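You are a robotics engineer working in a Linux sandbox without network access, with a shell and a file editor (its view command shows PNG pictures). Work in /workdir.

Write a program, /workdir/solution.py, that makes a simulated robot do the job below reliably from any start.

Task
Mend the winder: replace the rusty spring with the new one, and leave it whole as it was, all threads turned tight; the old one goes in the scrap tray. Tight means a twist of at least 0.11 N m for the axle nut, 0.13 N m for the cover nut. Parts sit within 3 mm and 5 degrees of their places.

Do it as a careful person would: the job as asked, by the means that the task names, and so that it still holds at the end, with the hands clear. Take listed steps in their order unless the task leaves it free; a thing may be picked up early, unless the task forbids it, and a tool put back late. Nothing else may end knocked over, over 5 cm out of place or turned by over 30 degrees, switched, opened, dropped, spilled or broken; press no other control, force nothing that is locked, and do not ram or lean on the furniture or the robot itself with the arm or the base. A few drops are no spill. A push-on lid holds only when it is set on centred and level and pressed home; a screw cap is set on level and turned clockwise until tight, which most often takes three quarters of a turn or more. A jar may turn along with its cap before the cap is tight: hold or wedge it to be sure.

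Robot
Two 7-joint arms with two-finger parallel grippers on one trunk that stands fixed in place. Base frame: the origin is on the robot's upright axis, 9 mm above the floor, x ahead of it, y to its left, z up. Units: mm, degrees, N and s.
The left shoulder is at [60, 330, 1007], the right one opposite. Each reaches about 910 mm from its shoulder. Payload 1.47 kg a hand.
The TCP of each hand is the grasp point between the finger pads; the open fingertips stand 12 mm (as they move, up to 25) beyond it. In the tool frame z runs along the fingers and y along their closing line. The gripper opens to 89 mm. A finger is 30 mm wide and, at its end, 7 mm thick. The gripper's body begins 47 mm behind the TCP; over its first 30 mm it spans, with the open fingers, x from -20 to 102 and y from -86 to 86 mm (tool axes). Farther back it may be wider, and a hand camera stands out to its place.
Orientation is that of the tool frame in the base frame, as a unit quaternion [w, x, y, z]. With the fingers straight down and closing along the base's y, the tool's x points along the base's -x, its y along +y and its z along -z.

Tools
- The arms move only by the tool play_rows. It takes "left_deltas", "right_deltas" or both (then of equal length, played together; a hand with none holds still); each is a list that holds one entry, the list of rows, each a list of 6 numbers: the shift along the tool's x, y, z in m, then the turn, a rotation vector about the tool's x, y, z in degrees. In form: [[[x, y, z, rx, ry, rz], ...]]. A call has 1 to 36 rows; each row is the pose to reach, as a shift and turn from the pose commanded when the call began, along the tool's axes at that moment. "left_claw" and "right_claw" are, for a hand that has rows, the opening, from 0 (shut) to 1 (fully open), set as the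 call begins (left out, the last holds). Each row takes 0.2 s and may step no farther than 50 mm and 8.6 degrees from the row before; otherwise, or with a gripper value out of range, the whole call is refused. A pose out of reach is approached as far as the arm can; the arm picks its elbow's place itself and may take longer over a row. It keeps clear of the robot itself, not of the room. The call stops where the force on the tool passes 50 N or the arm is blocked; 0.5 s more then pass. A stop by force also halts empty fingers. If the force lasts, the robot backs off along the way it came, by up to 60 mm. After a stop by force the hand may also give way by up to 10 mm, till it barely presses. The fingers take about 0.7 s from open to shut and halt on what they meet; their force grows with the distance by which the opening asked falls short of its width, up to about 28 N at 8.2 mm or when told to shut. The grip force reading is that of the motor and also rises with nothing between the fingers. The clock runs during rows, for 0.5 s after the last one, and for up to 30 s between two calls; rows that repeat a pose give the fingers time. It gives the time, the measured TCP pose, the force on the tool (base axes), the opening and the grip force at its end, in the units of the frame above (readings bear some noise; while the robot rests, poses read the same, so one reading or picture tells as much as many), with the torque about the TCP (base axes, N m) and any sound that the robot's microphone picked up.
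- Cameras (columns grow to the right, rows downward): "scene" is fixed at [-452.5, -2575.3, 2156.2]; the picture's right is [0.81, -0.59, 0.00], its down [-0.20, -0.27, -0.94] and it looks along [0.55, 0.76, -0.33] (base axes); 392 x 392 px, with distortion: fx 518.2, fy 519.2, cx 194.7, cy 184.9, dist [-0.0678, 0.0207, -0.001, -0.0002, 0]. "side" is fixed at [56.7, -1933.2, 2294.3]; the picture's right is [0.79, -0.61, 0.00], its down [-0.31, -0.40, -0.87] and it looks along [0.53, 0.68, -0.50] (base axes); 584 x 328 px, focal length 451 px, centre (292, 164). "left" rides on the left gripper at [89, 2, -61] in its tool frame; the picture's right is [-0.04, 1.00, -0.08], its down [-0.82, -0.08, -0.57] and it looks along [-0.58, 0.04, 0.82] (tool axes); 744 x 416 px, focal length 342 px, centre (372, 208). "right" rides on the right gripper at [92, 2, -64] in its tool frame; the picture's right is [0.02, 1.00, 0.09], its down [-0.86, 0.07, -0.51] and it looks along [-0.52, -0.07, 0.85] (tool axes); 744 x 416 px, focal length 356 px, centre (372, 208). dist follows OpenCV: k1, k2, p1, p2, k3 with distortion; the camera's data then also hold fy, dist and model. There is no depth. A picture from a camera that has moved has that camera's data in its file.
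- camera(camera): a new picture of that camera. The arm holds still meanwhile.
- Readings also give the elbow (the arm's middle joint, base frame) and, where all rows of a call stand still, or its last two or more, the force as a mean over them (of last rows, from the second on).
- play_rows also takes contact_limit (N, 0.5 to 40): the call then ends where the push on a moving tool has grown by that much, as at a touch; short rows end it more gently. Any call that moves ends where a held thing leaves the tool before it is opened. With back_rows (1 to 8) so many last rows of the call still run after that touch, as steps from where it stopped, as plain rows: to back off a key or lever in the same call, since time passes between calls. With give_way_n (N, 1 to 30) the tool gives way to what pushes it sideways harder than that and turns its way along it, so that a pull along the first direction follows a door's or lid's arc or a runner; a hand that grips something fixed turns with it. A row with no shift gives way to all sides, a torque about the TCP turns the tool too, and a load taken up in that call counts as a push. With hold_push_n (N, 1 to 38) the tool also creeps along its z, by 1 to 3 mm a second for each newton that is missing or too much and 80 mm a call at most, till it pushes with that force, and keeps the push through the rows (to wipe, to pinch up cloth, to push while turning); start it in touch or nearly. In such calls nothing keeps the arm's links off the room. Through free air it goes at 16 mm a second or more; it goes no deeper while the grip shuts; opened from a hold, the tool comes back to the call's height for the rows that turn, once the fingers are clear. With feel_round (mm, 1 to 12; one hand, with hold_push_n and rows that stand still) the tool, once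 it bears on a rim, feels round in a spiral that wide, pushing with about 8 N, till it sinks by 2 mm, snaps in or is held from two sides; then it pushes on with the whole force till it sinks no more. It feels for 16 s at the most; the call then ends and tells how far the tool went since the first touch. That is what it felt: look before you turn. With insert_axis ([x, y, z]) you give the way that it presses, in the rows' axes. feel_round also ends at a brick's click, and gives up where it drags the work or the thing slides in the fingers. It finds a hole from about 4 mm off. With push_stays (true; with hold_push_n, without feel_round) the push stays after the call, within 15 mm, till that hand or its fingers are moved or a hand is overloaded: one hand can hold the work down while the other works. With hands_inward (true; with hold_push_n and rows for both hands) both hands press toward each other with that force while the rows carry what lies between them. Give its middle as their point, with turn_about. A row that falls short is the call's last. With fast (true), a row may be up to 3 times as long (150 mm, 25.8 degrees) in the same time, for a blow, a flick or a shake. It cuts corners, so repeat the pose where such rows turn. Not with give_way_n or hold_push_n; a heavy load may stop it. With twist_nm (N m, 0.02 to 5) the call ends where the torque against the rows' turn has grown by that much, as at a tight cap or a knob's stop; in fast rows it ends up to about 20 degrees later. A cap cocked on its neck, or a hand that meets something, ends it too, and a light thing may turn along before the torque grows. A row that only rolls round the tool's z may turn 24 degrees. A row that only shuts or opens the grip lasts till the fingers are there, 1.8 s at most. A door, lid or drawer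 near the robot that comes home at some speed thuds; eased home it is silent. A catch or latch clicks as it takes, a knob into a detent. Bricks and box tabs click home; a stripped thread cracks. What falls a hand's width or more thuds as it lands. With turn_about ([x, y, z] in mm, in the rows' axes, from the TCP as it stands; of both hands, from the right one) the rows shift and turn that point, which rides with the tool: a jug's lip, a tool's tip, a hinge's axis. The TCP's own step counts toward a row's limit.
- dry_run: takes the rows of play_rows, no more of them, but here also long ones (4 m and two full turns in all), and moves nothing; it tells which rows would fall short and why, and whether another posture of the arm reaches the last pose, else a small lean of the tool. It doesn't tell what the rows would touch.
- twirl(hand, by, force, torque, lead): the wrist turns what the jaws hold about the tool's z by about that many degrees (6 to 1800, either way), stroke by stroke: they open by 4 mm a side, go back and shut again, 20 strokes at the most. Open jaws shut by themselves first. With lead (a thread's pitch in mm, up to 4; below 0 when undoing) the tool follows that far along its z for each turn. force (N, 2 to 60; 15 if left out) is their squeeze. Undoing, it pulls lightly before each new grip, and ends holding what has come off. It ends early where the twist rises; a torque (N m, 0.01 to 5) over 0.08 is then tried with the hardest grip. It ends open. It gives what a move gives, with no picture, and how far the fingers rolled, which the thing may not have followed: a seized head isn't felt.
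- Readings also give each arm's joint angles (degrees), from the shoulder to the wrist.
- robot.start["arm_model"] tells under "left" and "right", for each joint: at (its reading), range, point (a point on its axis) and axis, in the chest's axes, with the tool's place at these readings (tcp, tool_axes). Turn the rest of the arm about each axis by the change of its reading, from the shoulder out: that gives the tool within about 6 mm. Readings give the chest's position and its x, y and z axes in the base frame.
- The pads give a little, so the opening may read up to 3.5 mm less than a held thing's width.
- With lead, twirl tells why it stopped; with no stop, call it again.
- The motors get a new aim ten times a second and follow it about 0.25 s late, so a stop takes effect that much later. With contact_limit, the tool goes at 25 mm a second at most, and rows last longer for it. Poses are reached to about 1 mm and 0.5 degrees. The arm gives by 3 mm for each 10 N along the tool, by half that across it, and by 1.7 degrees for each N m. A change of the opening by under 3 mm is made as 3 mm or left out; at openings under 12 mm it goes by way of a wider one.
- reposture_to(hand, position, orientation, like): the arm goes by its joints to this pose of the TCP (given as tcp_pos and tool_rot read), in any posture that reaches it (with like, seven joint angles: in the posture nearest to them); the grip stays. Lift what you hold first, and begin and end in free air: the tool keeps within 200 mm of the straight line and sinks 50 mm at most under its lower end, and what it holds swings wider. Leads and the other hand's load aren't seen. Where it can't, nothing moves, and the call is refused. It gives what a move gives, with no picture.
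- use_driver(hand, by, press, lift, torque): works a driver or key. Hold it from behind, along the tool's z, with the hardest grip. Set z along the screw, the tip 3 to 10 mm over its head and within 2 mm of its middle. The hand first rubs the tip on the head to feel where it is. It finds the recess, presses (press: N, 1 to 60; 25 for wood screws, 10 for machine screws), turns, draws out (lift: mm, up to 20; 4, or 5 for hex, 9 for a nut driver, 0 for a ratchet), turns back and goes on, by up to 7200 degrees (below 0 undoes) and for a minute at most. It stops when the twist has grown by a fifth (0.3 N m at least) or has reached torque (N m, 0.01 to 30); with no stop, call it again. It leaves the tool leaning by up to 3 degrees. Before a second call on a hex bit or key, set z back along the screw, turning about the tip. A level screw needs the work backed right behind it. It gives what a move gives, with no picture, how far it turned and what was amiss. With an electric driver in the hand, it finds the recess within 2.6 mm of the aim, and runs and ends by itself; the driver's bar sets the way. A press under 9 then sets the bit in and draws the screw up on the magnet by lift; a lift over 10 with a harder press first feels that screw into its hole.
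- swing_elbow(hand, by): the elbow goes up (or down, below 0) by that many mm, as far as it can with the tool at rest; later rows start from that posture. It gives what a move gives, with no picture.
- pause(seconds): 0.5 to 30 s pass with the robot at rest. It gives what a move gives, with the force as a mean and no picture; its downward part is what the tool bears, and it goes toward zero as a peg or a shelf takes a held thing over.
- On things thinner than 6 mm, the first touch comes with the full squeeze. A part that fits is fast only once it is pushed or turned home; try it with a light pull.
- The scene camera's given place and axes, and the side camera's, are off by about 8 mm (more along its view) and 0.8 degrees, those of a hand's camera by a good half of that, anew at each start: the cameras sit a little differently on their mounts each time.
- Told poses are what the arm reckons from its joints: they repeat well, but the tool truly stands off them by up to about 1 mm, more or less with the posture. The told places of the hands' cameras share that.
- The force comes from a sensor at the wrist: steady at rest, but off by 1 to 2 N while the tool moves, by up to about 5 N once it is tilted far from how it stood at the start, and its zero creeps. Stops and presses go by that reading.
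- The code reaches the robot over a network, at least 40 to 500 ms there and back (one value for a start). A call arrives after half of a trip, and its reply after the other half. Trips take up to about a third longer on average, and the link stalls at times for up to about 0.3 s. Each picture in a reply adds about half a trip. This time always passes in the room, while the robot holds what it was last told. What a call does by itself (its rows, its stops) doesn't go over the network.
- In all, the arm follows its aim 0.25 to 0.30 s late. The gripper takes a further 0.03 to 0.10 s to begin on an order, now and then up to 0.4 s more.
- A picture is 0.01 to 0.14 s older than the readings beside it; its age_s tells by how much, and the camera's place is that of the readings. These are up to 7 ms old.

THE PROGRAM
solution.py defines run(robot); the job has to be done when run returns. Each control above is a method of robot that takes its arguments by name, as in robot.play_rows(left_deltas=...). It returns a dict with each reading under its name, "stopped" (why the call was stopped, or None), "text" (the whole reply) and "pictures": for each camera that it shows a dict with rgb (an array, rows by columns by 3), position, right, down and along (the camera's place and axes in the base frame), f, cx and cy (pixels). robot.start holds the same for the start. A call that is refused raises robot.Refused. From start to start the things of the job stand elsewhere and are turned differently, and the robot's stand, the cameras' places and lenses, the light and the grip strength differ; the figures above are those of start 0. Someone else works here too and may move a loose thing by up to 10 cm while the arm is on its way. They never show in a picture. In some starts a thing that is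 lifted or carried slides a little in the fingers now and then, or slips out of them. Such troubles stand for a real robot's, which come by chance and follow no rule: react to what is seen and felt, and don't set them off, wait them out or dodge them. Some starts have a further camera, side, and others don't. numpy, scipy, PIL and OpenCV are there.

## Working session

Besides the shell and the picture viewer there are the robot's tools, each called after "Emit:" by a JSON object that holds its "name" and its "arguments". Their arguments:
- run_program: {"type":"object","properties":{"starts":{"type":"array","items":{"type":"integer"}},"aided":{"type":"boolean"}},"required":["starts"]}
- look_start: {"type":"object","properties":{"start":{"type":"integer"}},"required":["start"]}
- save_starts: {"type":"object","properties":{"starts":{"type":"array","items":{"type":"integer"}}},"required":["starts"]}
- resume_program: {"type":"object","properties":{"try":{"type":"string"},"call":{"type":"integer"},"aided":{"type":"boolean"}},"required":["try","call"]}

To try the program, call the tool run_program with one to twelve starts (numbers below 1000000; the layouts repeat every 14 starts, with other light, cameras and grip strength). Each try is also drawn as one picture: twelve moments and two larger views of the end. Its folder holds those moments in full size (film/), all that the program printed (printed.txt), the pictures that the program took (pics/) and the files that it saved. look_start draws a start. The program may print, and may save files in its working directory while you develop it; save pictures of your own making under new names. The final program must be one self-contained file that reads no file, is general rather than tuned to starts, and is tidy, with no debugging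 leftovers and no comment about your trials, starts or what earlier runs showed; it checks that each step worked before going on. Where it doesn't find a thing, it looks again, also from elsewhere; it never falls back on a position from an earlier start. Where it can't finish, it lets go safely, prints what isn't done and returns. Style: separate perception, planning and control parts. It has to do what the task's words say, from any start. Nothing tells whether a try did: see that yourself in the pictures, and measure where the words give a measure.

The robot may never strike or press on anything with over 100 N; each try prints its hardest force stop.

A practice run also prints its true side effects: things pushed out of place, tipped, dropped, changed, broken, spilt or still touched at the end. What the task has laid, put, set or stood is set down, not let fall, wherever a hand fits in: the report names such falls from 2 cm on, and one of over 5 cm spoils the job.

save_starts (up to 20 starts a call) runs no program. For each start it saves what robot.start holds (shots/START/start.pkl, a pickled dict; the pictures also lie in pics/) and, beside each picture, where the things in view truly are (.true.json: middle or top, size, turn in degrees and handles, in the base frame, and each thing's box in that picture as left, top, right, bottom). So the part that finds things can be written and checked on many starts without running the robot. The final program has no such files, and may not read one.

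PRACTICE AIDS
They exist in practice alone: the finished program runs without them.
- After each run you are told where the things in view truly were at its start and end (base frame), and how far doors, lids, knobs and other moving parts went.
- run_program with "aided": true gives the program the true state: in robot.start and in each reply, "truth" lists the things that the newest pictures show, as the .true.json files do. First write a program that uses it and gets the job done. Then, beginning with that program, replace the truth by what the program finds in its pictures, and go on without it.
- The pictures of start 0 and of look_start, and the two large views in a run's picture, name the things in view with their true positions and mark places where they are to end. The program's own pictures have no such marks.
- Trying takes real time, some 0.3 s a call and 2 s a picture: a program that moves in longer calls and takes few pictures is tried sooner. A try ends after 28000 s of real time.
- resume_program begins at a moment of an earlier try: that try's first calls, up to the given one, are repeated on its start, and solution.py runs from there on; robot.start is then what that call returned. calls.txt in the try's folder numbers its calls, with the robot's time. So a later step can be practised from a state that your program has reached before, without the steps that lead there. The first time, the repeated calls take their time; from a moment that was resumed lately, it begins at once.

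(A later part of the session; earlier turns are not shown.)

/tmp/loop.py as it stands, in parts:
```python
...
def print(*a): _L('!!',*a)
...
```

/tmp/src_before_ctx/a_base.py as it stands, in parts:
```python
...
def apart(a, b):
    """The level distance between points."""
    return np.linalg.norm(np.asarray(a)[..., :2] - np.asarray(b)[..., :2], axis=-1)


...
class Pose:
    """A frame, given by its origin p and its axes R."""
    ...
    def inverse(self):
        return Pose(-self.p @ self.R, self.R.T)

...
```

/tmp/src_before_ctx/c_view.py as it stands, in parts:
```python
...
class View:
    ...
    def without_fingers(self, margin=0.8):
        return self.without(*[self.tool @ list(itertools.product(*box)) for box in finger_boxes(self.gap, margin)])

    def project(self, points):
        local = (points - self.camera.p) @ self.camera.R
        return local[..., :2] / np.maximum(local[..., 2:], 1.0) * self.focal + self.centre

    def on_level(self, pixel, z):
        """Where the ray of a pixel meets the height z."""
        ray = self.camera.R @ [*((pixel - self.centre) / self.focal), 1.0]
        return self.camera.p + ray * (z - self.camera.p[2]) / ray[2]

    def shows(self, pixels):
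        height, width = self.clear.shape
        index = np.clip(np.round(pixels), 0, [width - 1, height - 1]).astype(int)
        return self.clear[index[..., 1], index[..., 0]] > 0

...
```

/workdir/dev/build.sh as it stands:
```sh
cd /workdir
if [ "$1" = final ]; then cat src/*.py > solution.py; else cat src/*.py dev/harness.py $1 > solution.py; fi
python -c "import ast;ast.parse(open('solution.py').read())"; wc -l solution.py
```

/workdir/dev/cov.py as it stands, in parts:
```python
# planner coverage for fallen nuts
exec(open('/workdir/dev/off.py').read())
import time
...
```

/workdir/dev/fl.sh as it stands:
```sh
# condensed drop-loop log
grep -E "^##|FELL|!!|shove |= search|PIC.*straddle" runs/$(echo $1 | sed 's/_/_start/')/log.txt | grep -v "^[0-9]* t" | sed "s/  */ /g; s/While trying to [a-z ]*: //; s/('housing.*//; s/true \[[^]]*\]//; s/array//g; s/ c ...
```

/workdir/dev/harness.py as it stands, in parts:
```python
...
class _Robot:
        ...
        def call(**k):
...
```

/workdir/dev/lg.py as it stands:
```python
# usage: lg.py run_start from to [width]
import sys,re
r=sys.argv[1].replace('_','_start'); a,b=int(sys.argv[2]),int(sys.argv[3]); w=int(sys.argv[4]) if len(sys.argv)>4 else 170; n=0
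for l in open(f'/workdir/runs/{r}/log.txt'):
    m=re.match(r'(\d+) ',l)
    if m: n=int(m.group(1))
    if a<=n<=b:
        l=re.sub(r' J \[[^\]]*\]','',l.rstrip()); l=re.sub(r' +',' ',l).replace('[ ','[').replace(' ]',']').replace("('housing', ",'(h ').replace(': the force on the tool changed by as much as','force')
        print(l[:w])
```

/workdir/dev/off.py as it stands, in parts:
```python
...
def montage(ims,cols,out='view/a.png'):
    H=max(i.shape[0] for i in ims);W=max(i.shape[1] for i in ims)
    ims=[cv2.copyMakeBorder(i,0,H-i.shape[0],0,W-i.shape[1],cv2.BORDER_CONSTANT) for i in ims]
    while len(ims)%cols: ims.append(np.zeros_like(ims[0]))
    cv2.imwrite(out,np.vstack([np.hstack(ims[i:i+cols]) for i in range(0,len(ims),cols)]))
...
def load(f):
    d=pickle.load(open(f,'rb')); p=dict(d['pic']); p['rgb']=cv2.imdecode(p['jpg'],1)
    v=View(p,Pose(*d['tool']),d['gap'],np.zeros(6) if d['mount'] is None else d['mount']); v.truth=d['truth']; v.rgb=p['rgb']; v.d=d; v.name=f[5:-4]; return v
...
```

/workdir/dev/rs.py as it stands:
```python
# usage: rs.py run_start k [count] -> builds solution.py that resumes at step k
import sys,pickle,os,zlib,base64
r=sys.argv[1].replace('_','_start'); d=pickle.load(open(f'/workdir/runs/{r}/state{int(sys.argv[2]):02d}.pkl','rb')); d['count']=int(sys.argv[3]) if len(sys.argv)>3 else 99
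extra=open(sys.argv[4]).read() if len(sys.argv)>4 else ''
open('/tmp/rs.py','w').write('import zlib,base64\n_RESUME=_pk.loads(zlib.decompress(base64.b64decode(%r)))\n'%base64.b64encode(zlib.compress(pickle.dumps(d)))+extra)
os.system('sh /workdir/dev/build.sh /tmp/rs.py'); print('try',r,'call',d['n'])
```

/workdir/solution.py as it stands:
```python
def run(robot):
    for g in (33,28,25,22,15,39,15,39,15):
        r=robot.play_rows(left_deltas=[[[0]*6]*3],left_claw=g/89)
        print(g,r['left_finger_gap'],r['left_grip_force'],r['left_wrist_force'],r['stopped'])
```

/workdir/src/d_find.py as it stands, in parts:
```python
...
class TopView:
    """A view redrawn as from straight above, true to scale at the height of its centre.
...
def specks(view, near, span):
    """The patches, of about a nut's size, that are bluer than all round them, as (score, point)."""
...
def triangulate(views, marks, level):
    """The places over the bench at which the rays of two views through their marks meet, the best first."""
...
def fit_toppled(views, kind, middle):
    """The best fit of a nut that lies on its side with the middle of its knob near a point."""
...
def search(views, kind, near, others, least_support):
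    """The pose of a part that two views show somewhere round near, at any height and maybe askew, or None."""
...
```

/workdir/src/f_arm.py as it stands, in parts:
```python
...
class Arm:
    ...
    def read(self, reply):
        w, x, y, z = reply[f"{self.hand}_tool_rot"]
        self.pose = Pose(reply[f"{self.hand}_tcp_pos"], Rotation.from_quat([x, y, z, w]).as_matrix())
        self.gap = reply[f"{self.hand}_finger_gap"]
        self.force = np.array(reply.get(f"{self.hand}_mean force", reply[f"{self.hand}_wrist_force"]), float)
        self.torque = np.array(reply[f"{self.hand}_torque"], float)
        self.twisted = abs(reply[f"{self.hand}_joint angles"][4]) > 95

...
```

Emit:
{"name": "resume_program", "arguments": {"try": "036_start226", "call": 170}}

```text
start 226: the program ran to its end; ended at 388 s after 9 calls; force stops 0; side effects: winder reel is still touched; picture: runs/045_start226/film.png
truly, at the start (base frame, mm): new spring middle [705.0, -38.0, 753.0], turned 76.0 degrees; winder cover middle [726.0, 116.0, 785.0], turned -89.0 degrees; cover nut middle [683.0, 177.0, 792.0], turned -89.0 degrees; cover nut middle [768.0, 55.0, 794.0], turned 174.0 degrees; winder scrap top [705.0, -140.0, 751.0], turned 7.0 degrees; scrap tray middle [705.0, -140.0, 759.0], turned 7.0 degrees; winder work board middle [685.0, 115.0, 744.0], turned -89.0 degrees
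truly, at the end (base frame, mm): new spring middle [705.0, -38.0, 753.0], turned 76.0 degrees; strap reel middle [724.0, 138.0, 776.0], turned -92.0 degrees; guide roller middle [696.0, 66.0, 763.0], turned -84.0 degrees; guide roller middle [728.0, 66.0, 763.0], turned -89.0 degrees; winder cover middle [726.0, 293.0, 769.0], turned -89.0 degrees; axle nut middle [630.0, 270.0, 753.0], turned 102.0 degrees; cover nut middle [598.0, 234.0, 753.0], turned -17.0 degrees; cover nut middle [638.0, -48.0, 753.0], turned 97.0 degrees; winder scrap top [705.0, -140.0, 751.0], turned 7.0 degrees; winder housing middle [725.0, 116.0, 773.0], turned -89.0 degrees; winder work board middle [685.0, 115.0, 744.0], turned -89.0 degrees; scrap tray middle [705.0, -140.0, 759.0], turned 7.0 degrees; shutter winder leaflet middle [1026.0, 94.0, 865.0], turned -78.0 degrees
33 32.8 0.1 [0.2, -0.2, 0.4] None
28 29.9 15.8 [0.9, -0.1, -0.2] None
25 29.9 16.6 [0.3, 0.0, -0.5] None
22 29.9 27.4 [0.0, 0.0, 0.0] None
15 29.9 27.7 [0.2, 0.0, 0.3] None
39 39.1 0.0 [-0.1, 0.0, 0.3] None
15 29.9 27.5 [0.0, 0.1, 0.4] None
39 39.1 0.1 [-0.1, 0.0, 0.2] None
15 29.9 28.2 [0.1, -0.1, 0.4] None
```

```bash
cd /workdir && cat > /tmp/x.py <<'EOF'

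_restore0=_restore
def _restore(j,d):
    _restore0(j,d)
    for a in j.arms: a.read(j.robot.start); a.aim=a.pose
    j.stack[3].astray=True
EOF
python dev/rs.py 039_4009 4 40 /tmp/x.py; cat >> solution.py <<'EOF'
_steps0=Job.steps
Job.steps=lambda j:_steps0(j)[:5]
EOF
```

```text
2001 solution.py
try 039_start4009 call 128
```

Emit:
{"name": "resume_program", "arguments": {"try": "038_start4009", "call": 162, "aided": true}}

```text
start 4009: the program ran to its end; ended at 732 s after 160 calls; force stops 0; side effects: winder housing tipped; winder housing was pushed out of place; picture: runs/046_start4009/film.png
truly, at the start (base frame, mm): new spring middle [610.0, 52.0, 757.0], turned 119.0 degrees; winder cover middle [730.0, 124.0, 788.0], turned -86.0 degrees; cover nut middle [685.0, 183.0, 796.0], turned -86.0 degrees; cover nut middle [775.0, 65.0, 797.0], turned -151.0 degrees; winder scrap top [750.0, -109.0, 755.0], turned 134.0 degrees; winder work board middle [690.0, 121.0, 748.0], turned -86.0 degrees; winder housing middle [730.0, 124.0, 776.0], turned -86.0 degrees; scrap tray middle [750.0, -109.0, 763.0], turned 134.0 degrees
truly, at the end (base frame, mm): new spring middle [610.0, 52.0, 757.0], turned 119.0 degrees; strap reel middle [600.0, 254.0, 764.0], turned -82.0 degrees; guide roller middle [608.0, 94.0, 757.0], turned -125.0 degrees; winder cover middle [731.0, 300.0, 772.0], turned -86.0 degrees; cover nut middle [610.0, 335.0, 757.0], turned -19.0 degrees; cover nut middle [585.0, -13.0, 757.0], turned 105.0 degrees; rusty spring middle [618.0, 147.0, 757.0], turned -86.0 degrees; winder scrap top [750.0, -109.0, 755.0], turned 134.0 degrees; winder housing middle [711.0, 129.0, 773.0], turned -98.0 degrees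; winder work board middle [690.0, 121.0, 748.0], turned -86.0 degrees; scrap tray middle [750.0, -109.0, 763.0], turned 134.0 degrees
[t724 c287] Stopping: could not take off the axle nut.
[t732 c288] Not done: take off the axle nut.
```

```bash
cd /workdir && sh dev/fl.sh 046_4009 2500
```

```text
## 4 take off the axle nut call 128 ;(none x2)  = search axle nut [692.6 44.8 763.6] y-61.0 l67.5  y19 tilt 90 ERR [-13.4 -44.2 3.1] ; shove plan_freeing (([692.3, 49.9, 799.6]), 'y-0 l0', ([-0., -45., 0.])) ; shove plan_righting (([692.3, 49.9, 799.6]), 'y-0 l0', ([-0., -45., 0.])) ;!! the axle nut lay on its side. ; = search axle nut [682.2 56.1 771.4] y108.7 l78.6  y19 tilt 90 ERR [-23.8 -32.9 10.9] ; shove plan_freeing None ; shove plan_righting None ; shove plan_freeing None ; shove plan_righting None ;!! the axle nut lay on its side. ; = search axle nut [679.3 52.4 753.8] y151.9 l81.2  y19 tilt 90 ERR [-26.7 -36.6 -6.7] ; shove plan_freeing None ; shove plan_righting None ; shove plan_freeing None ; shove plan_righting None ;!! the axle nut lay on its side. ;(none x2)  = search axle nut [591.9 69.8 758.5] y132.6 l75.3  y19 tilt 90 ERR [-114.1 -19.2 -2. ] ; shove plan_freeing None ; shove plan_righting None ; shove plan_freeing None ; shove plan_righting None ;!! the axle nut lay on its side. ;(none x6)  = search axle nut [707.9 82.7 766.1] y-51.0 l89.0  y19 tilt 90 ERR [1.9 -6.3 5.6] ; shove plan_freeing None ; shove plan_righting None ; shove plan_freeing None ; shove plan_righting None ;
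## 5 take off the reel call 160 ;164 PIC v016 str ;!! the reel found no footing. ; = search reel [600.4 253.8 751. ] y-86.0 l0.0  y-82 tilt 0 ERR [0.4 -0.2 0. ] ;
## 6 take off the axle nut call 179 ;(none x6)  = search axle nut [640.8 48.5 801.5] y112.4 l62.9  ; shove plan_righting (([632.2, 14.7, 829.4]), 'y-135 l0', ([10.9, 40.6, 0. ])) ;!! the axle nut lay on its side. ;(none x11)  = search^ axle nut [630.2 38.8 770.1] y113.4 l33.1  ;203 PIC v028 str ;!! the axle nut is not to be seen where it was. ;(none x5)  = search axle nut [585.6 56.3 761.4] y-122.4 l81.2  ; shove plan_freeing None ; shove plan_righting None ; shove plan_freeing None ; shove plan_righting None ;!! the axle nut lay on its side. ;(none x2)  = search axle nut [601.8 212.4 744.2] y88.1 l56.1  ; shove plan_freeing None ; shove plan_righting None ; shove plan_freeing None ; shove plan_righting None ;!! the axle nut lay on its side. ;(none x2)  = search axle nut [611.8 102.9 762.2] y-90.6 l54.5  ; shove plan_righting (([594.2, 73.3, 795.8]), 'y-135 l0', ([21. , 36.4, 0. ])) ;!! the axle nut lay on its side. ;(none x6)  = search axle nut [595.3 49.5 748.4] y-134.9 l76.4  ; shove plan_freeing None ; shove plan_righting None ; shove plan_freeing None ; shove plan_righting None ;!! the axle nut lay on its side. ;(none x2)  = search axle nut [605. 59.6 795.9] y129.6 l85.8  ; shove plan_righting (([604.7, 95.1, 826.8]), 'y-0 l0', ([-0., -42., 0.])) ;!! the axle nut lay on its side. ;(none x6)  = search axle nut [634.1 131.7 772.2] y95.9 l82.9  ; shove plan_righting (([598.7, 132.4, 803.3]), 'y90 l0', ([42., 0., 0.])) ;!! the axle nut lay on its side. ;(none x2)  = search axle nut [605.7 89.6 766.2] y-99.0 l81.8  ; shove plan_righting (([634.8, 109.1, 795.9]), 'y-60 l0', ([-36.4, -21. , 0. ])) ;!! the axle nut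 lay on its side. ;(none x2)  = search axle nut [599.5 217.5 759.5] y79.2 l59.1  ; shove plan_righting (([584.4, 186.8, 793.8]), 'y-15 l0', ([21. , 36.4, 0. ])) ;!! the axle nut lay on its side. ;(none x6)  = search axle nut [595.1 49. 743.8] y-10.0 l86.0  ; shove plan_freeing None ; shove plan_righting None ; shove plan_freeing None ; shove plan_righting None ;!! the axle nut lay on its side. ; = search axle nut [594.4 53.7 741.3] y-160.7 l79.7  ; shove plan_freeing None ; shove plan_righting None ; shove plan_freeing None ; shove plan_righting None ;!! the axle nut lay on its side. ;!! Stopping: could not take off the axle nut. ;!! Not done: take off the axle nut. ;
```

```bash
cd /workdir && python dev/lg.py 046_4009 128 180 175 | grep -v "view_of" | head -70
```

```text
 = search axle nut None true [706. 89. 760.5] y19 tilt 90
 = search^ axle nut None true [706. 89. 760.5] y19 tilt 90
 = search axle nut [692.6 44.8 763.6] y-61.0 l67.5 true [706. 89. 760.5] y19 tilt 90 ERR [-13.4 -44.2 3.1]
 shove plan_freeing (array([692.3, 49.9, 799.6]), 'y-0 l0', array([-0., -45., 0.]))
 shove plan_righting (array([692.3, 49.9, 799.6]), 'y-0 l0', array([-0., -45., 0.]))
135 t356 L move<go<shove [692.1 49.6 837.2] y-0.2 l0.2 g0.0 F [0. -0.5 0.4] Tz-0.01
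136 t360 L slide<shove<pick_loose [692.3 49.8 794.6] y-0.2 l0.3 g0.0 F [-0.1 -0.4 0.2] Tz-0.01
137 t362 L slide<shove<pick_loose [692.4 5. 799.9] y-0.2 l0.3 g0.0 F [-0.2 0. 0.2] Tz-0.01
138 t365 L slide<shove<pick_loose [692.6 5. 837.9] y-0.2 l0.3 g0.0 F [-0.1 -0.3 0.] Tz-0.01
!! While trying to take off the axle nut: the axle nut lay on its side.
 = search axle nut [682.2 56.1 771.4] y108.7 l78.6 true [706. 89. 760.5] y19 tilt 90 ERR [-23.8 -32.9 10.9]
 shove plan_freeing None
 shove plan_righting None
 shove plan_freeing None
 shove plan_righting None
!! While trying to take off the axle nut: the axle nut lay on its side.
 = search axle nut [679.3 52.4 753.8] y151.9 l81.2 true [706. 89. 760.5] y19 tilt 90 ERR [-26.7 -36.6 -6.7]
 shove plan_freeing None
 shove plan_righting None
 shove plan_freeing None
 shove plan_righting None
!! While trying to take off the axle nut: the axle nut lay on its side.
 = search axle nut None true [706. 89. 760.5] y19 tilt 90
 = search^ axle nut None true [706. 89. 760.5] y19 tilt 90
 = search axle nut [591.9 69.8 758.5] y132.6 l75.3 true [706. 89. 760.5] y19 tilt 90 ERR [-114.1 -19.2 -2.]
 shove plan_freeing None
 shove plan_righting None
 shove plan_freeing None
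 shove plan_righting None
!! While trying to take off the axle nut: the axle nut lay on its side.
 = search axle nut None true [706. 89. 760.5] y19 tilt 90
 = search^ axle nut None true [706. 89. 760.5] y19 tilt 90
 = search axle nut None
 = search^ axle nut None
 = search axle nut None
 = search^ axle nut None
 = search axle nut [707.9 82.7 766.1] y-51.0 l89.0 true [706. 89. 760.5] y19 tilt 90 ERR [1.9 -6.3 5.6]
 shove plan_freeing None
 shove plan_righting None
 shove plan_freeing None
 shove plan_righting None
## 5 take off the reel call 160 t 413.8 cpu 44
 = spot8 z766 reel [728.8 145.6 766.4] y0.0 l0.0 true [729. 146. 767.] y-86 tilt 0 ERR [-0.2 -0.4 -0.6]
163 t422 L move<go<straddle [729.3 145.4 837.4] y3.6 l0.2 g39.3 F [-0.3 -0.3 0.1] Tz0.00
164 PIC v016 straddle<pick<remove (h [730.0, 124.0, 776.0], -86.0, 0)
 = winder winder housing [728.5 145.9 750.1] y-86.0 l0.0 true [728.5 145.9 751.] y-86 tilt 0 ERR [0.1 0. -0.9]
165 t423 L move<straddle<pick [728.1 145.9 828.9] y3.6 l0.1 g39.3 F [-0.1 -0.1 -0.2] Tz-0.01
166 t425 L slide<straddle<pick [729. 146.4 807.6] y3.6 l0.2 g39.3 F [-0.5 0.1 -0.3] Tz-0.01
167 t426 L grip<close_on<pick [729.1 146.5 807.9] y3.6 l0.1 g39.3 F [-0.3 -0.2 0.2] Tz-0.01
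168 t428 L grip<close_on<pick [729.1 146.5 807.8] y3.6 l0.1 g30.0 F [-0.3 -0.1 0.2] Tz-0.01
169 t430 L slide<draw_up<pick [728.8 146.2 844.9] y3.6 l0.1 g30.0 F [-0.2 -0.2 -1.8] Tz-0.01
 spot reel [600.1 146. 750.6]
170 t433 L move<go<lay_down [601.6 145.7 849.2] y3.6 l0.1 g30.0 F [-0.1 -0.3 -1.] Tz-0.01
171 t435 L slide<lay_down<park [600.5 146.1 804.9] y3.6 l0.2 g30.0 F [-0.4 -0.2 -0.2] Tz-0.01 STOP 11 force was asked; the comma
!! While trying to take off the reel: the reel found no footing.
 spot reel [600.1 254. 750.6]
172 t438 L move<go<lay_down [600.4 254.5 849.2] y3.6 l0.2 g30.0 F [-0.3 -0.5 -1.] Tz-0.01
173 t442 L slide<lay_down<park [600.7 254. 793.1] y3.6 l0.0 g30.0 F [-0.1 -0.3 0.2] Tz-0.02 STOP 16 force was asked; the comma
174 t443 L grip<release<lay_down [600.8 254. 793.1] y3.6 l0.0 g39.3 F [-0.2 -0.2 0.1] Tz0.00
175 t445 L move<release<lay_down [600.8 254.2 838.6] y3.6 l0.3 g39.3 F [-0.6 0.1 -0.7] Tz-0.02
 = search reel [600.4 253.8 751.] y-86.0 l0.0 true [600. 254. 751.] y-82 tilt 0 ERR [0.4 -0.2 0.]
## 6 take off the axle nut call 179 t 448.4 cpu 47
```

View /workdir/runs/046_start4009/film.png

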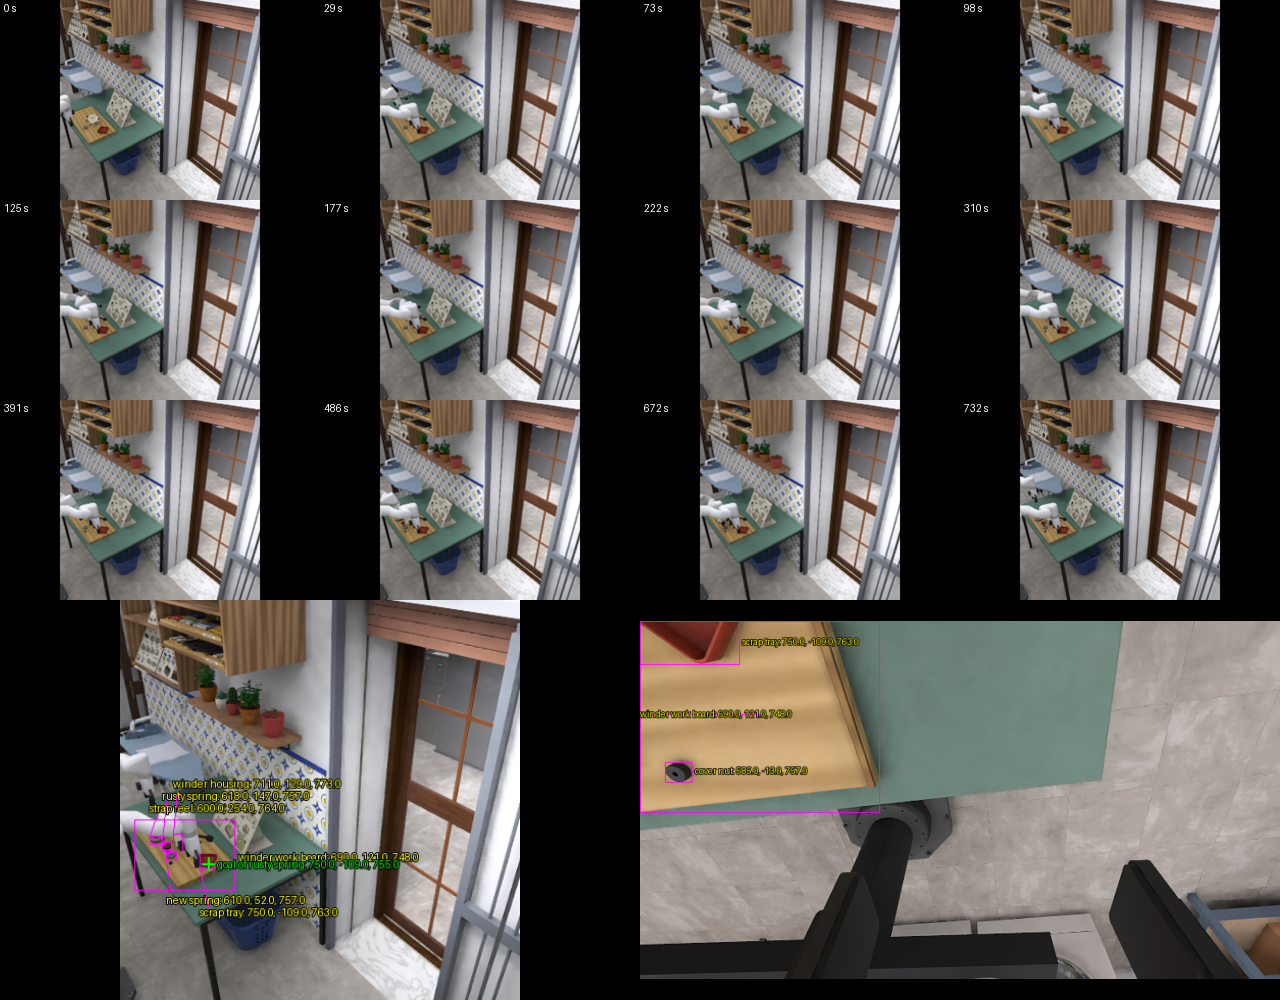

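```bash
cd /workdir && python - <<'EOF'
exec(open('dev/off.py').read())
ims=[]
for n in (1,16,17,18):
    v=load(f'runs/046_start4009/v{n:03d}.pkl'); ims.append(np.ascontiguousarray(v.rgb[::-1,::-1,::-1]))
    print(n,v.d['call'],[(t['name'],t['centre'],t['tilt']) for t in v.truth if t['name'] in('winder housing','axle nut','rusty spring')])
montage(ims,2)
import re
from collections import defaultdict
D=defaultdict(list)
for f in glob.glob('runs/0[123][2689]_*/log.txt'):
    step=None;free=None
    for l in open(f):
        if l.startswith('##'): step=re.sub(r'## \d+ | call.*\n','',l)
        m=re.search(r'F \[\s*(\S+)\s+(\S+)\s+([^\s\]]+)',l)
        if m and 'grip<close_on' in l and free is None: free=float(m.group(3))
        if m and 'slide<draw_up' in l and free is not None and step in('take off the reel','take off the rusty spring','take off the cover'): D[step].append(round(float(m.group(3))-free,1))
        if 'straddle' in l: free=None
for k,v in D.items(): print(k,len(v),sorted(v)[:8],np.median(v),sorted(v)[-5:])
EOF
```

```text
1 130 [('axle nut', [706.0, 89.0, 766.0], 90), ('winder housing', [730.0, 124.0, 776.0], 0)]
16 164 [('axle nut', [706.0, 89.0, 766.0], 90), ('winder housing', [730.0, 124.0, 776.0], 0)]
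17 177 [('rusty spring', [618.0, 147.0, 757.0], 0), ('winder housing', [672.0, 127.0, 778.0], 153)]
18 179 [('rusty spring', [618.0, 147.0, 757.0], 0), ('winder housing', [672.0, 127.0, 778.0], 153)]
take off the cover 57 [-1.7, -1.6, -1.5, -1.4, -1.4, -1.3, -1.2, -1.2] -1.0 [-0.7, -0.6, -0.6, -0.6, -0.3]
take off the reel 53 [-1.3, -1.3, -1.3, -1.3, -1.3, -1.2, -1.2, -1.2] -1.0 [-0.4, -0.3, 0.0, 0.0, 0.2]
take off the rusty spring 47 [-1.7, -1.6, -1.6, -1.5, -1.5, -1.5, -1.5, -1.5] -1.2 [-1.0, -0.9, -0.9, -0.9, -0.7]
```

View /workdir/view/a.png

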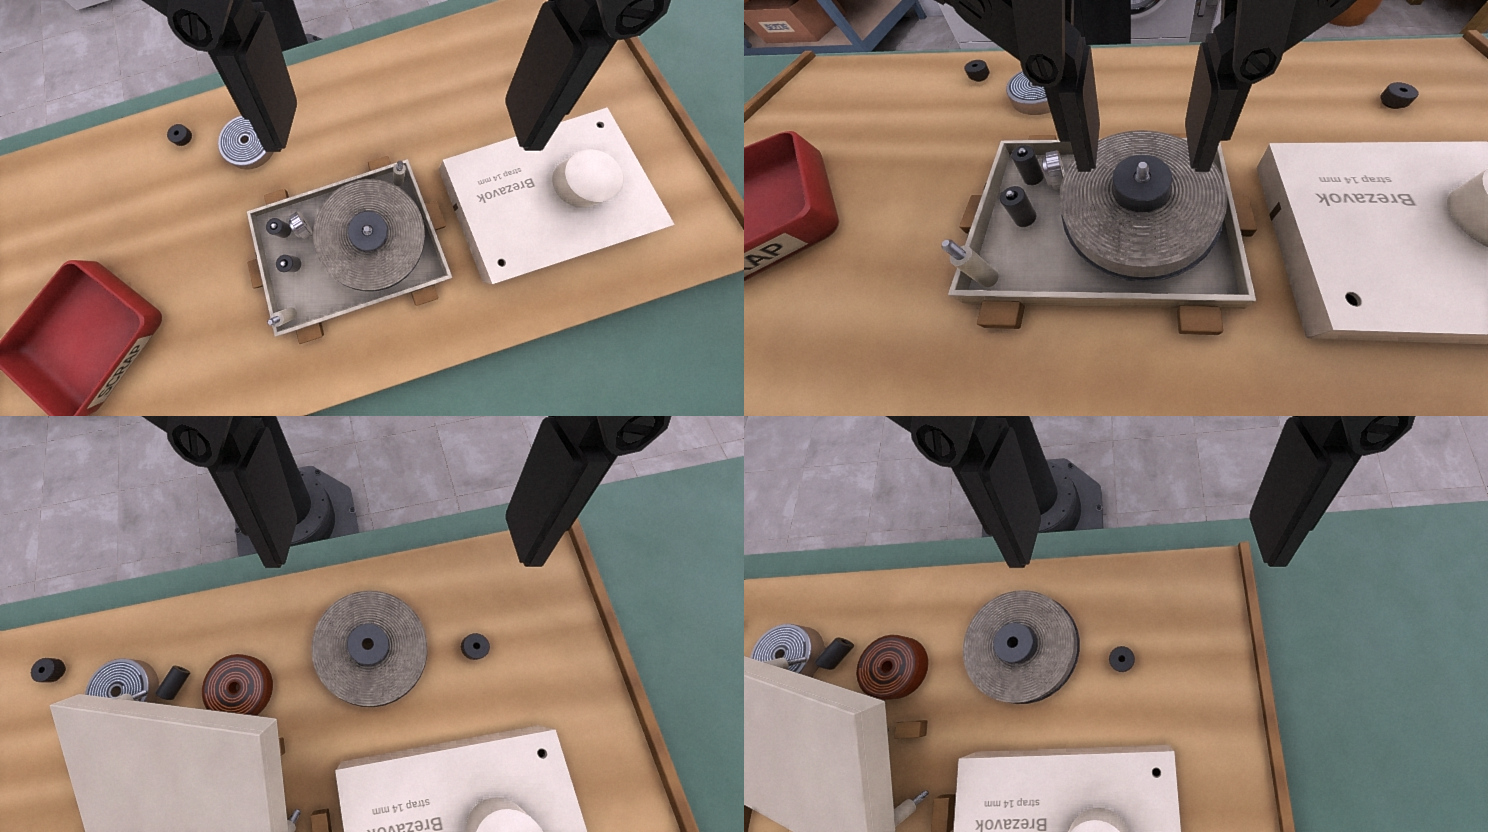

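```bash
cd /workdir && cat > dev/eps.py <<'EOF'
# episodes of searching for a lying nut, from logged runs
import glob,re,pickle,numpy as np
eps=[]
for f in sorted(glob.glob('/workdir/runs/0*/log.txt')):
    d=f[:-8]; cur=[]; name=None
    def flush():
        global cur,name
        if len(cur)>=2 and name: eps.append(dict(run=d,views=cur,name=name[0],true=name[1],tilt=name[2]))
        cur=[];name=None
    for l in open(f):
        m=re.match(r'\d+ PIC (v\d+) view_of<find<',l)
        if m: cur.append(m.group(1)); continue
        m=re.search(r'= search\^? (axle nut|cover nut) (None|\[).*',l)
        if m:
            t=re.search(r'true \[\s*(\S+)\s+(\S+)\s+([^\s\]]+)\s*\] y\S+ tilt (\d+)',l)
            if t: name=(m.group(1),np.array([float(x) for x in t.groups()[:3]]),int(t.group(4)))
            if m.group(2)=='[': flush()
        elif re.match(r'\d+ t\d+',l) and 'view_of' not in l and 'rest' not in l: flush()
eps=[e for e in eps if 45<e['tilt']<135]
pickle.dump(eps,open('/tmp/eps.pkl','wb'))
from collections import Counter
seen=set(); u=[]
for e in eps:
    k=(e['run'],e['name'],tuple(e['true'].round()))
    if k not in seen: seen.add(k); u.append(e)
print(len(eps),len(u),Counter((e['run'][14:17],e['name']) for e in u))
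EOF
python dev/eps.py; cat > dev/ts.py <<'EOF'
exec(open('/workdir/dev/off.py').read())
import time
from multiprocessing import Pool
eps=pickle.load(open('/tmp/eps.pkl','rb'))
seen={}; U=[]
for e in eps:
    k=(e['run'],e['name'],tuple(e['true'].round())); seen[k]=seen.get(k,0)+1
    if seen[k]<=(5 if '046' in e['run'] else 2): U.append(e)
def setup(e):
    vs=[load(f"{e['run'][9:]}/{v}.pkl") for v in e['views'][:2]]
    kind=AXLE_NUT if e['name']=='axle nut' else COVER_NUT
    T={}
    for v in vs:
        for t in v.truth: T[(t['name'],tuple(t['centre']))]=t
    me=[t for t in T.values() if t['name']==e['name'] and 45<t['tilt']<135]
    if not me or not vs[0].d.get('winder'): return None
    me=me[0]; W=Pose(*vs[0].d['winder'])
    others=[np.array(t['centre'])+UP*t['size'][2]/2 for t in T.values() if t is not me and t['name'] in('cover nut','axle nut','new spring')]
    near=vs[1].on_level(vs[1].centre,W.p[2])
    return vs,kind,np.array(me['centre']),W,others,near
def one(e):
    s=setup(e)
    if not s: return None
    vs,kind,c,W,others,near=s; vs=[v.without_fingers() for v in vs]
    vis=all(v.shows(v.project(c)) for v in vs)
    ms=[m for m in triangulate(vs,[specks(v,near+UP*10,190) for v in vs],near[2]) if all(np.linalg.norm(m-o)>26 for o in others)]
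    S=[fit_toppled(vs,kind,m) for m in ms[:12]]; S=[s for s in S if s.pose.lean>TOPPLED and s.visible>.6]
    d=lambda s:np.linalg.norm(s.pose@(UP*kind.height/2)-c)
    rank=next((i for i,m in enumerate(ms) if np.linalg.norm(m-c)<10),-1)
    o=fit_toppled(vs,kind,c)
    return (vs[0].name,kind.name[:4],'vis' if vis else 'HID',(W.inverse()@c).round(),'rank',rank,'true %.2f'%max([s.support for s in S if d(s)<4],default=0),'false %.2f'%max([s.support for s in S if d(s)>=4],default=0),'oracle %.2f %.1f'%(o.support,d(o)))
if __name__=='__main__':
    with Pool(2) as p:
        for r in p.imap(one,U):
            if r: print(*r,flush=True)
EOF
OMP_NUM_THREADS=1 timeout 570 python dev/ts.py > /tmp/ts.txt; wc -l /tmp/ts.txt; sed 's/_start/_/;s/  */ /g;s/\. / /g;s/\.]/]/' /tmp/ts.txt | awk '{t=$(NF-5);f=$(NF-3); if (t<0.75||f>0.64) print}'
```

```text
195 51 Counter({('027', 'cover nut'): 15, ('022', 'cover nut'): 11, ('023', 'cover nut'): 9, ('027', 'axle nut'): 7, ('023', 'axle nut'): 4, ('021', 'cover nut'): 1, ('021', 'axle nut'): 1, ('022', 'axle nut'): 1, ('036', 'cover nut'): 1, ('046', 'axle nut'): 1})
0 /tmp/ts.txtmultiprocessing.pool.RemoteTraceback: 
"""
Traceback (most recent call last):
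  File "/workdir/dev/ts.py", line 22, in one
    s=setup(e)
  File "/workdir/dev/ts.py", line 14, in setup
    for t in v.truth: T[(t['name'],tuple(t['centre']))]=t
                                         ~^^^^^^^^^^
KeyError: 'centre'
"""

The above exception was the direct cause of the following exception:

Traceback (most recent call last):
  File "/workdir/dev/ts.py", line 34, in <module>
    for r in p.imap(one,U):
             ~~~~~~^^^^^^^
KeyError: 'centre'
```

```bash
cd /workdir && sed -i "s/for t in v.truth: T\[(t\['name'\],tuple(t\['centre'\]))\]=t/T.update({(t['name'],tuple(t['centre'])):t for t in v.truth if 'centre' in t})/" dev/ts.py && OMP_NUM_THREADS=1 timeout 570 python dev/ts.py > /tmp/ts.txt; wc -l /tmp/ts.txt; grep -c HID /tmp/ts.txt; sed 's/_start/_/;s/  */ /g;s/\. / /g;s/\.]/]/' /tmp/ts.txt | awk '{t=$(NF-5);f=$(NF-3); if ((t<0.75&&$3=="vis")||f>0.64) print}'
```

```text
73 /tmp/ts.txt
1
021_6/v037 axle vis [-128 -5 13] rank -1 true 0.00 false 0.82 oracle 0.80 4.1
021_6/v043 axle vis [-128 -5 13] rank -1 true 0.62 false 0.62 oracle 0.84 1.8
022_0/v015 cove vis [ -42 -108 9] rank 0 true 0.73 false 0.47 oracle 0.74 0.9
022_21/v034 cove vis [-32 10 49] rank 1 true 0.00 false 0.62 oracle 0.82 0.3
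022_21/v066 axle vis [-251 -151 12] rank 0 true 0.00 false 0.74 oracle 0.77 12.0
023_0/v012 cove vis [-100 -83 9] rank 0 true 0.74 false 0.45 oracle 0.71 0.5
023_0/v035 cove vis [ 15 -62 9] rank 0 true 0.00 false 0.47 oracle 0.43 2.6
023_0/v043 cove vis [ 15 -62 9] rank 0 true 0.57 false 0.43 oracle 0.56 1.9
023_0/v111 axle vis [ 46 -37 15] rank 11 true 0.62 false 0.70 oracle 0.64 13.9
023_0/v114 axle vis [ 46 -37 15] rank 6 true 0.64 false 0.77 oracle 0.63 5.6
023_11/v079 axle vis [ 2 -22 42] rank -1 true 0.00 false 0.68 oracle 0.83 1.6
023_11/v082 axle vis [ 2 -22 42] rank -1 true 0.00 false 0.72 oracle 0.76 1.6
023_11/v109 axle vis [-26 -49 27] rank 4 true 0.00 false 0.69 oracle 0.69 2.6
023_11/v113 axle vis [-26 -49 27] rank 6 true 0.50 false 0.73 oracle 0.65 1.6
023_4/v061 axle vis [ 46 -32 14] rank -1 true 0.00 false 0.72 oracle 0.81 1.1
023_4/v064 axle HID [ 46 -32 14] rank -1 true 0.00 false 0.65 oracle 0.65 1.9
027_0/v048 axle vis [ 34 -37 15] rank -1 true 0.67 false 0.64 oracle 0.72 3.2
027_0/v054 axle vis [ 35 -37 15] rank 9 true 0.00 false 0.74 oracle 0.65 2.4
027_0/v057 axle vis [ 8 -36 15] rank 11 true 0.69 false 0.69 oracle 0.79 2.5
027_0/v059 axle vis [ 8 -36 15] rank 9 true 0.00 false 0.71 oracle 0.78 1.1
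027_0/v068 axle vis [ 35 -40 15] rank -1 true 0.00 false 0.64 oracle 0.68 1.4
027_11/v053 cove vis [ 70 -32 48] rank 4 true 0.88 false 0.69 oracle 0.84 1.6
027_2/v091 axle vis [49 18 15] rank -1 true 0.00 false 0.69 oracle 0.60 3.9
027_2/v094 axle vis [49 18 15] rank -1 true 0.00 false 0.66 oracle 0.76 1.9
027_4/v044 cove vis [-26 -52 48] rank 0 true 0.74 false 0.47 oracle 0.73 2.6
027_4/v090 axle vis [-70 6 11] rank 0 true 0.62 false 0.63 oracle 0.84 2.1
027_4/v094 axle vis [-70 6 11] rank 0 true 0.67 false 0.68 oracle 0.85 0.6
027_7/v038 cove vis [ 1 -71 10] rank 0 true 0.73 false 0.43 oracle 0.78 0.6
027_7/v041 cove vis [ 4 -69 10] rank 0 true 0.70 false 0.42 oracle 0.81 2.1
027_7/v044 cove vis [ 40 -64 10] rank 0 true 0.68 false 0.43 oracle 0.69 0.8
027_7/v047 cove vis [ 40 -64 10] rank 0 true 0.72 false 0.44 oracle 0.73 1.0
027_7/v115 axle vis [ -0 -27 44] rank 5 true 0.00 false 0.71 oracle 0.74 0.8
027_7/v119 axle vis [-83 3 12] rank 0 true 0.00 false 0.72 oracle 0.72 3.7
027_9/v018 cove vis [ -18 -150 8] rank 0 true 0.83 false 0.66 oracle 0.82 1.0
046_4009/v001 axle vis [ 56 -26 16] rank 12 true 0.00 false 0.74 oracle 0.67 2.8
046_4009/v004 axle vis [ 56 -26 16] rank -1 true 0.00 false 0.78 oracle 0.75 2.2
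046_4009/v006 axle vis [ 56 -26 16] rank -1 true 0.00 false 0.78 oracle 0.71 1.7
046_4009/v008 axle vis [ 56 -26 16] rank 12 true 0.00 false 0.78 oracle 0.73 1.4
046_4009/v011 axle vis [ 56 -26 16] rank -1 true 0.00 false 0.66 oracle 0.87 1.5
```

```bash
cd /workdir && cat > /tmp/m.py <<'EOF'
import sys; sys.path.insert(0,'/workdir/dev')
from ts import *
ims=[];got=set()
for e in U:
    k=(e['run'],tuple(e['true'].round()))
    if e['name']!='axle nut' or k in got: continue
    s=setup(e)
    if not s: continue
    got.add(k); vs,kind,c,W,others,near=s
    for v in vs:
        x,y=v.project(c); im=cv2.getRectSubPix(v.rgb[...,::-1].copy(),(80,80),(float(x),float(y)))
        im=cv2.resize(im,(240,240),interpolation=cv2.INTER_CUBIC); cv2.putText(im,v.name.replace('_start','_'),(2,12),0,.45,(0,0,255),1); ims.append(im)
montage(ims,6)
EOF
python /tmp/m.py
```

```text
(no output)
```

View /workdir/view/a.png

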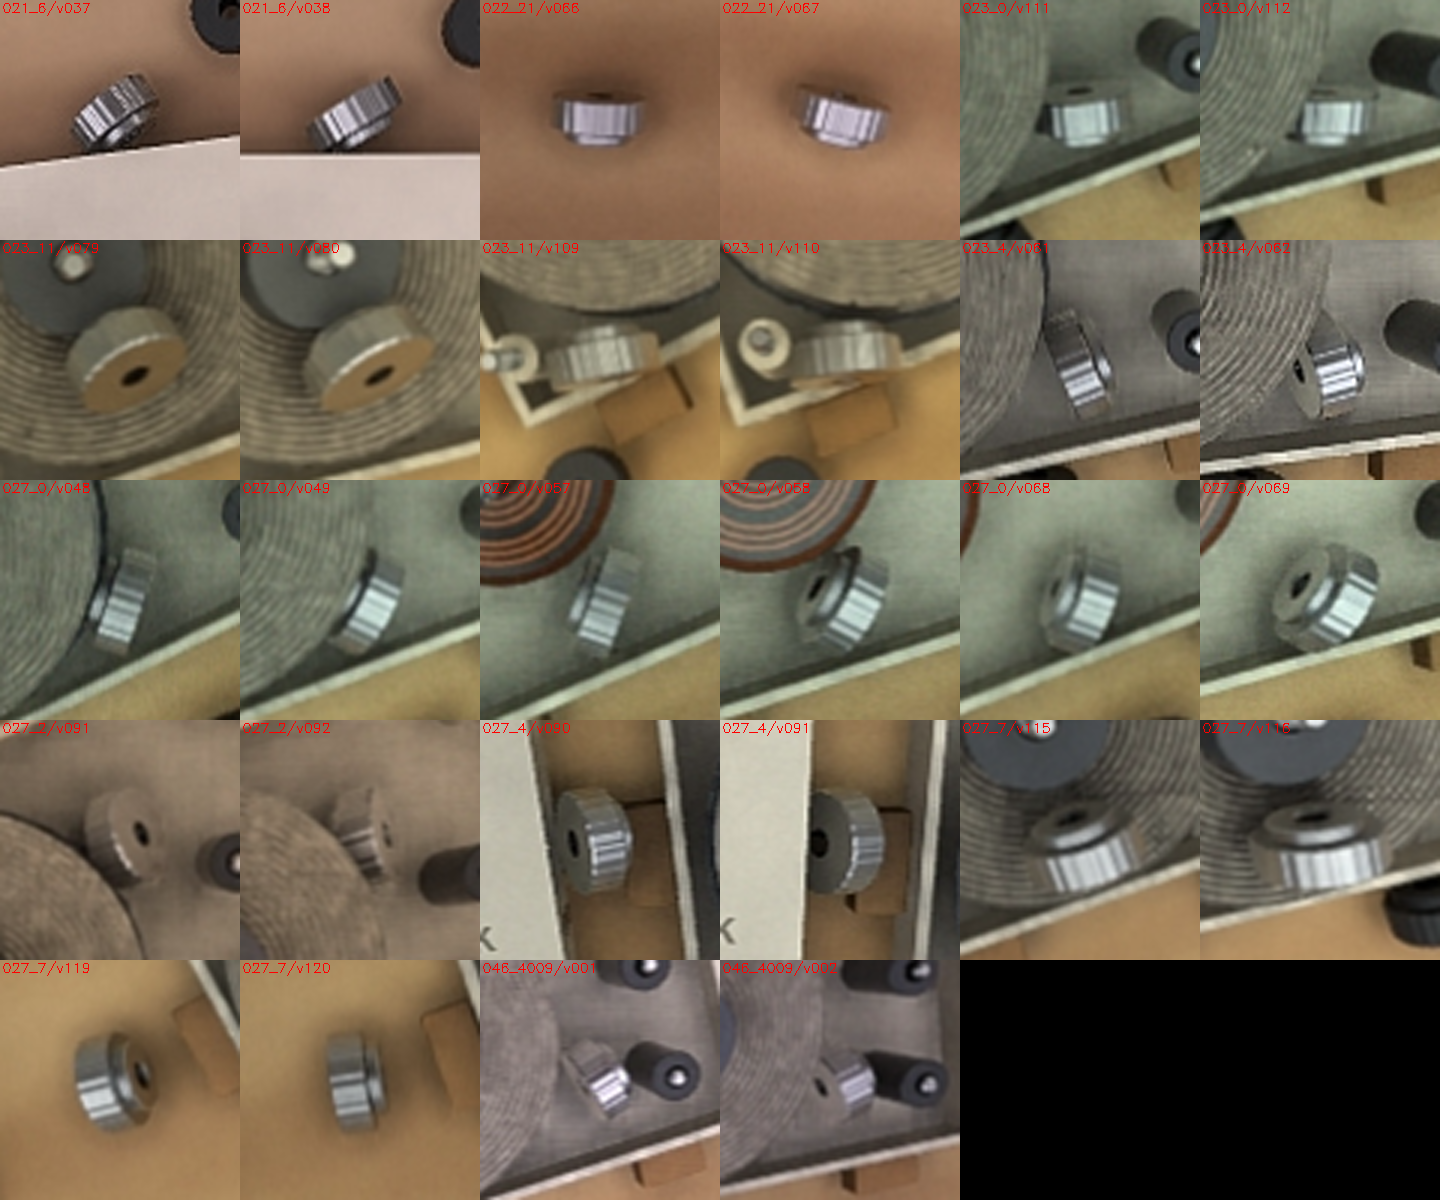

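```bash
cd /workdir && cat > dev/kn.py <<'EOF'
import sys; sys.path.insert(0,'/workdir/dev')
from ts import *
def grain(image,cell,floor):
    dx, dy = (cv2.Sobel(image, cv2.CV_32F, *order) / (8 * cell) for order in ((1, 0), (0, 1)))
    xx, yy, xy = (dx * dx).sum(2), (dy * dy).sum(2), (dx * dy).sum(2)
    return np.dstack([xx-yy,2*xy])/(xx+yy+floor)[...,None]
def knurls(view,kind,near,span,FL=30,L=6,W=2.5,S=.8,mode=0):
    top=TopView(view,near,span,0.6); g=grain(top.colours,.6,FL)*top.seen[...,None]
    steps=np.arange(-16,17)*.6; x,y=np.meshgrid(steps,steps); best=np.zeros(g.shape[:2],np.float32)
    for b in np.radians(np.arange(0,180,15)):
        al,ac=x*math.cos(b)+y*math.sin(b),abs(y*math.cos(b)-x*math.sin(b))
        f=(g@np.float32([math.cos(2*b),math.sin(2*b)]))
        ks=[(abs(al)<W)*(ac<L)*1.]+[np.exp(-((al-s*4)/S)**2)*(ac<L) for s in(1,-1)]
        i,a,c=[cv2.filter2D(f,-1,k/k.sum()) for k in ks]
        best=np.maximum(best,np.minimum(-i,np.minimum(a,c)) if mode==0 else np.cbrt(np.maximum(-i,0)*np.maximum(a,0)*np.maximum(c,0)))
    pk=(best>.05)&(best==cv2.dilate(best,np.ones((21,21))))
    return sorted(zip(best[pk],top.points[pk]),key=lambda m:-m[0])[:20]
def cases(n=3):
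    seen={}
    for e in eps:
        k=(e['run'],tuple(e['true'].round()))
        if e['name']!='axle nut' or seen.get(k,0)>=n: continue
        s=setup(e)
        if s: seen[k]=seen.get(k,0)+1; yield s
def ev(kw):
    out=[]
    for vs,kind,c,W,others,near in cases(2):
        for v in vs:
            v=v.without_fingers()
            if not v.shows(v.project(c)): continue
            ms=knurls(v,kind,near+UP*28,150,**kw); q=v.on_level(v.project(c+UP*5),near[2]+28)
            r=next((i for i,m in enumerate(ms) if apart(m[1],q)<9),99)
            out.append((v.name,r,ms[r][0] if r<99 else 0,ms[1 if r==0 else 0][0]))
    return out
if __name__=='__main__':
    K=[{},dict(mode=1),dict(mode=1,FL=10),dict(mode=1,FL=100),dict(mode=1,L=8),dict(mode=1,S=1.3),dict(mode=1,W=3.2),dict(mode=1,FL=4)]
    with Pool(2) as p:
        for kw,o in zip(K,p.imap(ev,K)):
            r=np.array([x[1] for x in o]); print(kw,len(r),'top1',(r==0).sum(),'top3',(r<3).sum(),'top10',(r<10).sum(),'true %.2f false %.2f'%(np.median([x[2] for x in o]),np.median([x[3] for x in o])),[(x[0][2:].replace('_start','_'),x[1]) for x in o if x[1]>=3] if kw==K[2] else '')
EOF
OMP_NUM_THREADS=1 timeout 570 python dev/kn.py
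```

```text
{} 49 top1 32 top3 35 top10 39 true 0.45 false 0.37 
{'mode': 1} 49 top1 29 top3 35 top10 38 true 0.53 false 0.45 
{'mode': 1, 'FL': 10} 49 top1 28 top3 35 top10 39 true 0.56 false 0.51 [('3_11/v079', 17), ('3_11/v080', 7), ('3_11/v082', 99), ('3_11/v083', 99), ('3_11/v109', 99), ('3_4/v062', 12), ('3_4/v065', 99), ('7_2/v091', 99), ('7_2/v092', 99), ('7_2/v094', 5), ('7_2/v095', 99), ('7_7/v123', 3), ('6_4009/v001', 13), ('6_4009/v002', 6)]
{'mode': 1, 'FL': 100} 49 top1 29 top3 34 top10 37 true 0.47 false 0.38 
{'mode': 1, 'L': 8} 49 top1 29 top3 37 top10 40 true 0.48 false 0.39 
{'mode': 1, 'S': 1.3} 49 top1 27 top3 36 top10 39 true 0.44 false 0.40 
{'mode': 1, 'W': 3.2} 49 top1 32 top3 34 top10 38 true 0.48 false 0.41 
{'mode': 1, 'FL': 4} 49 top1 28 top3 35 top10 38 true 0.58 false 0.53 
```

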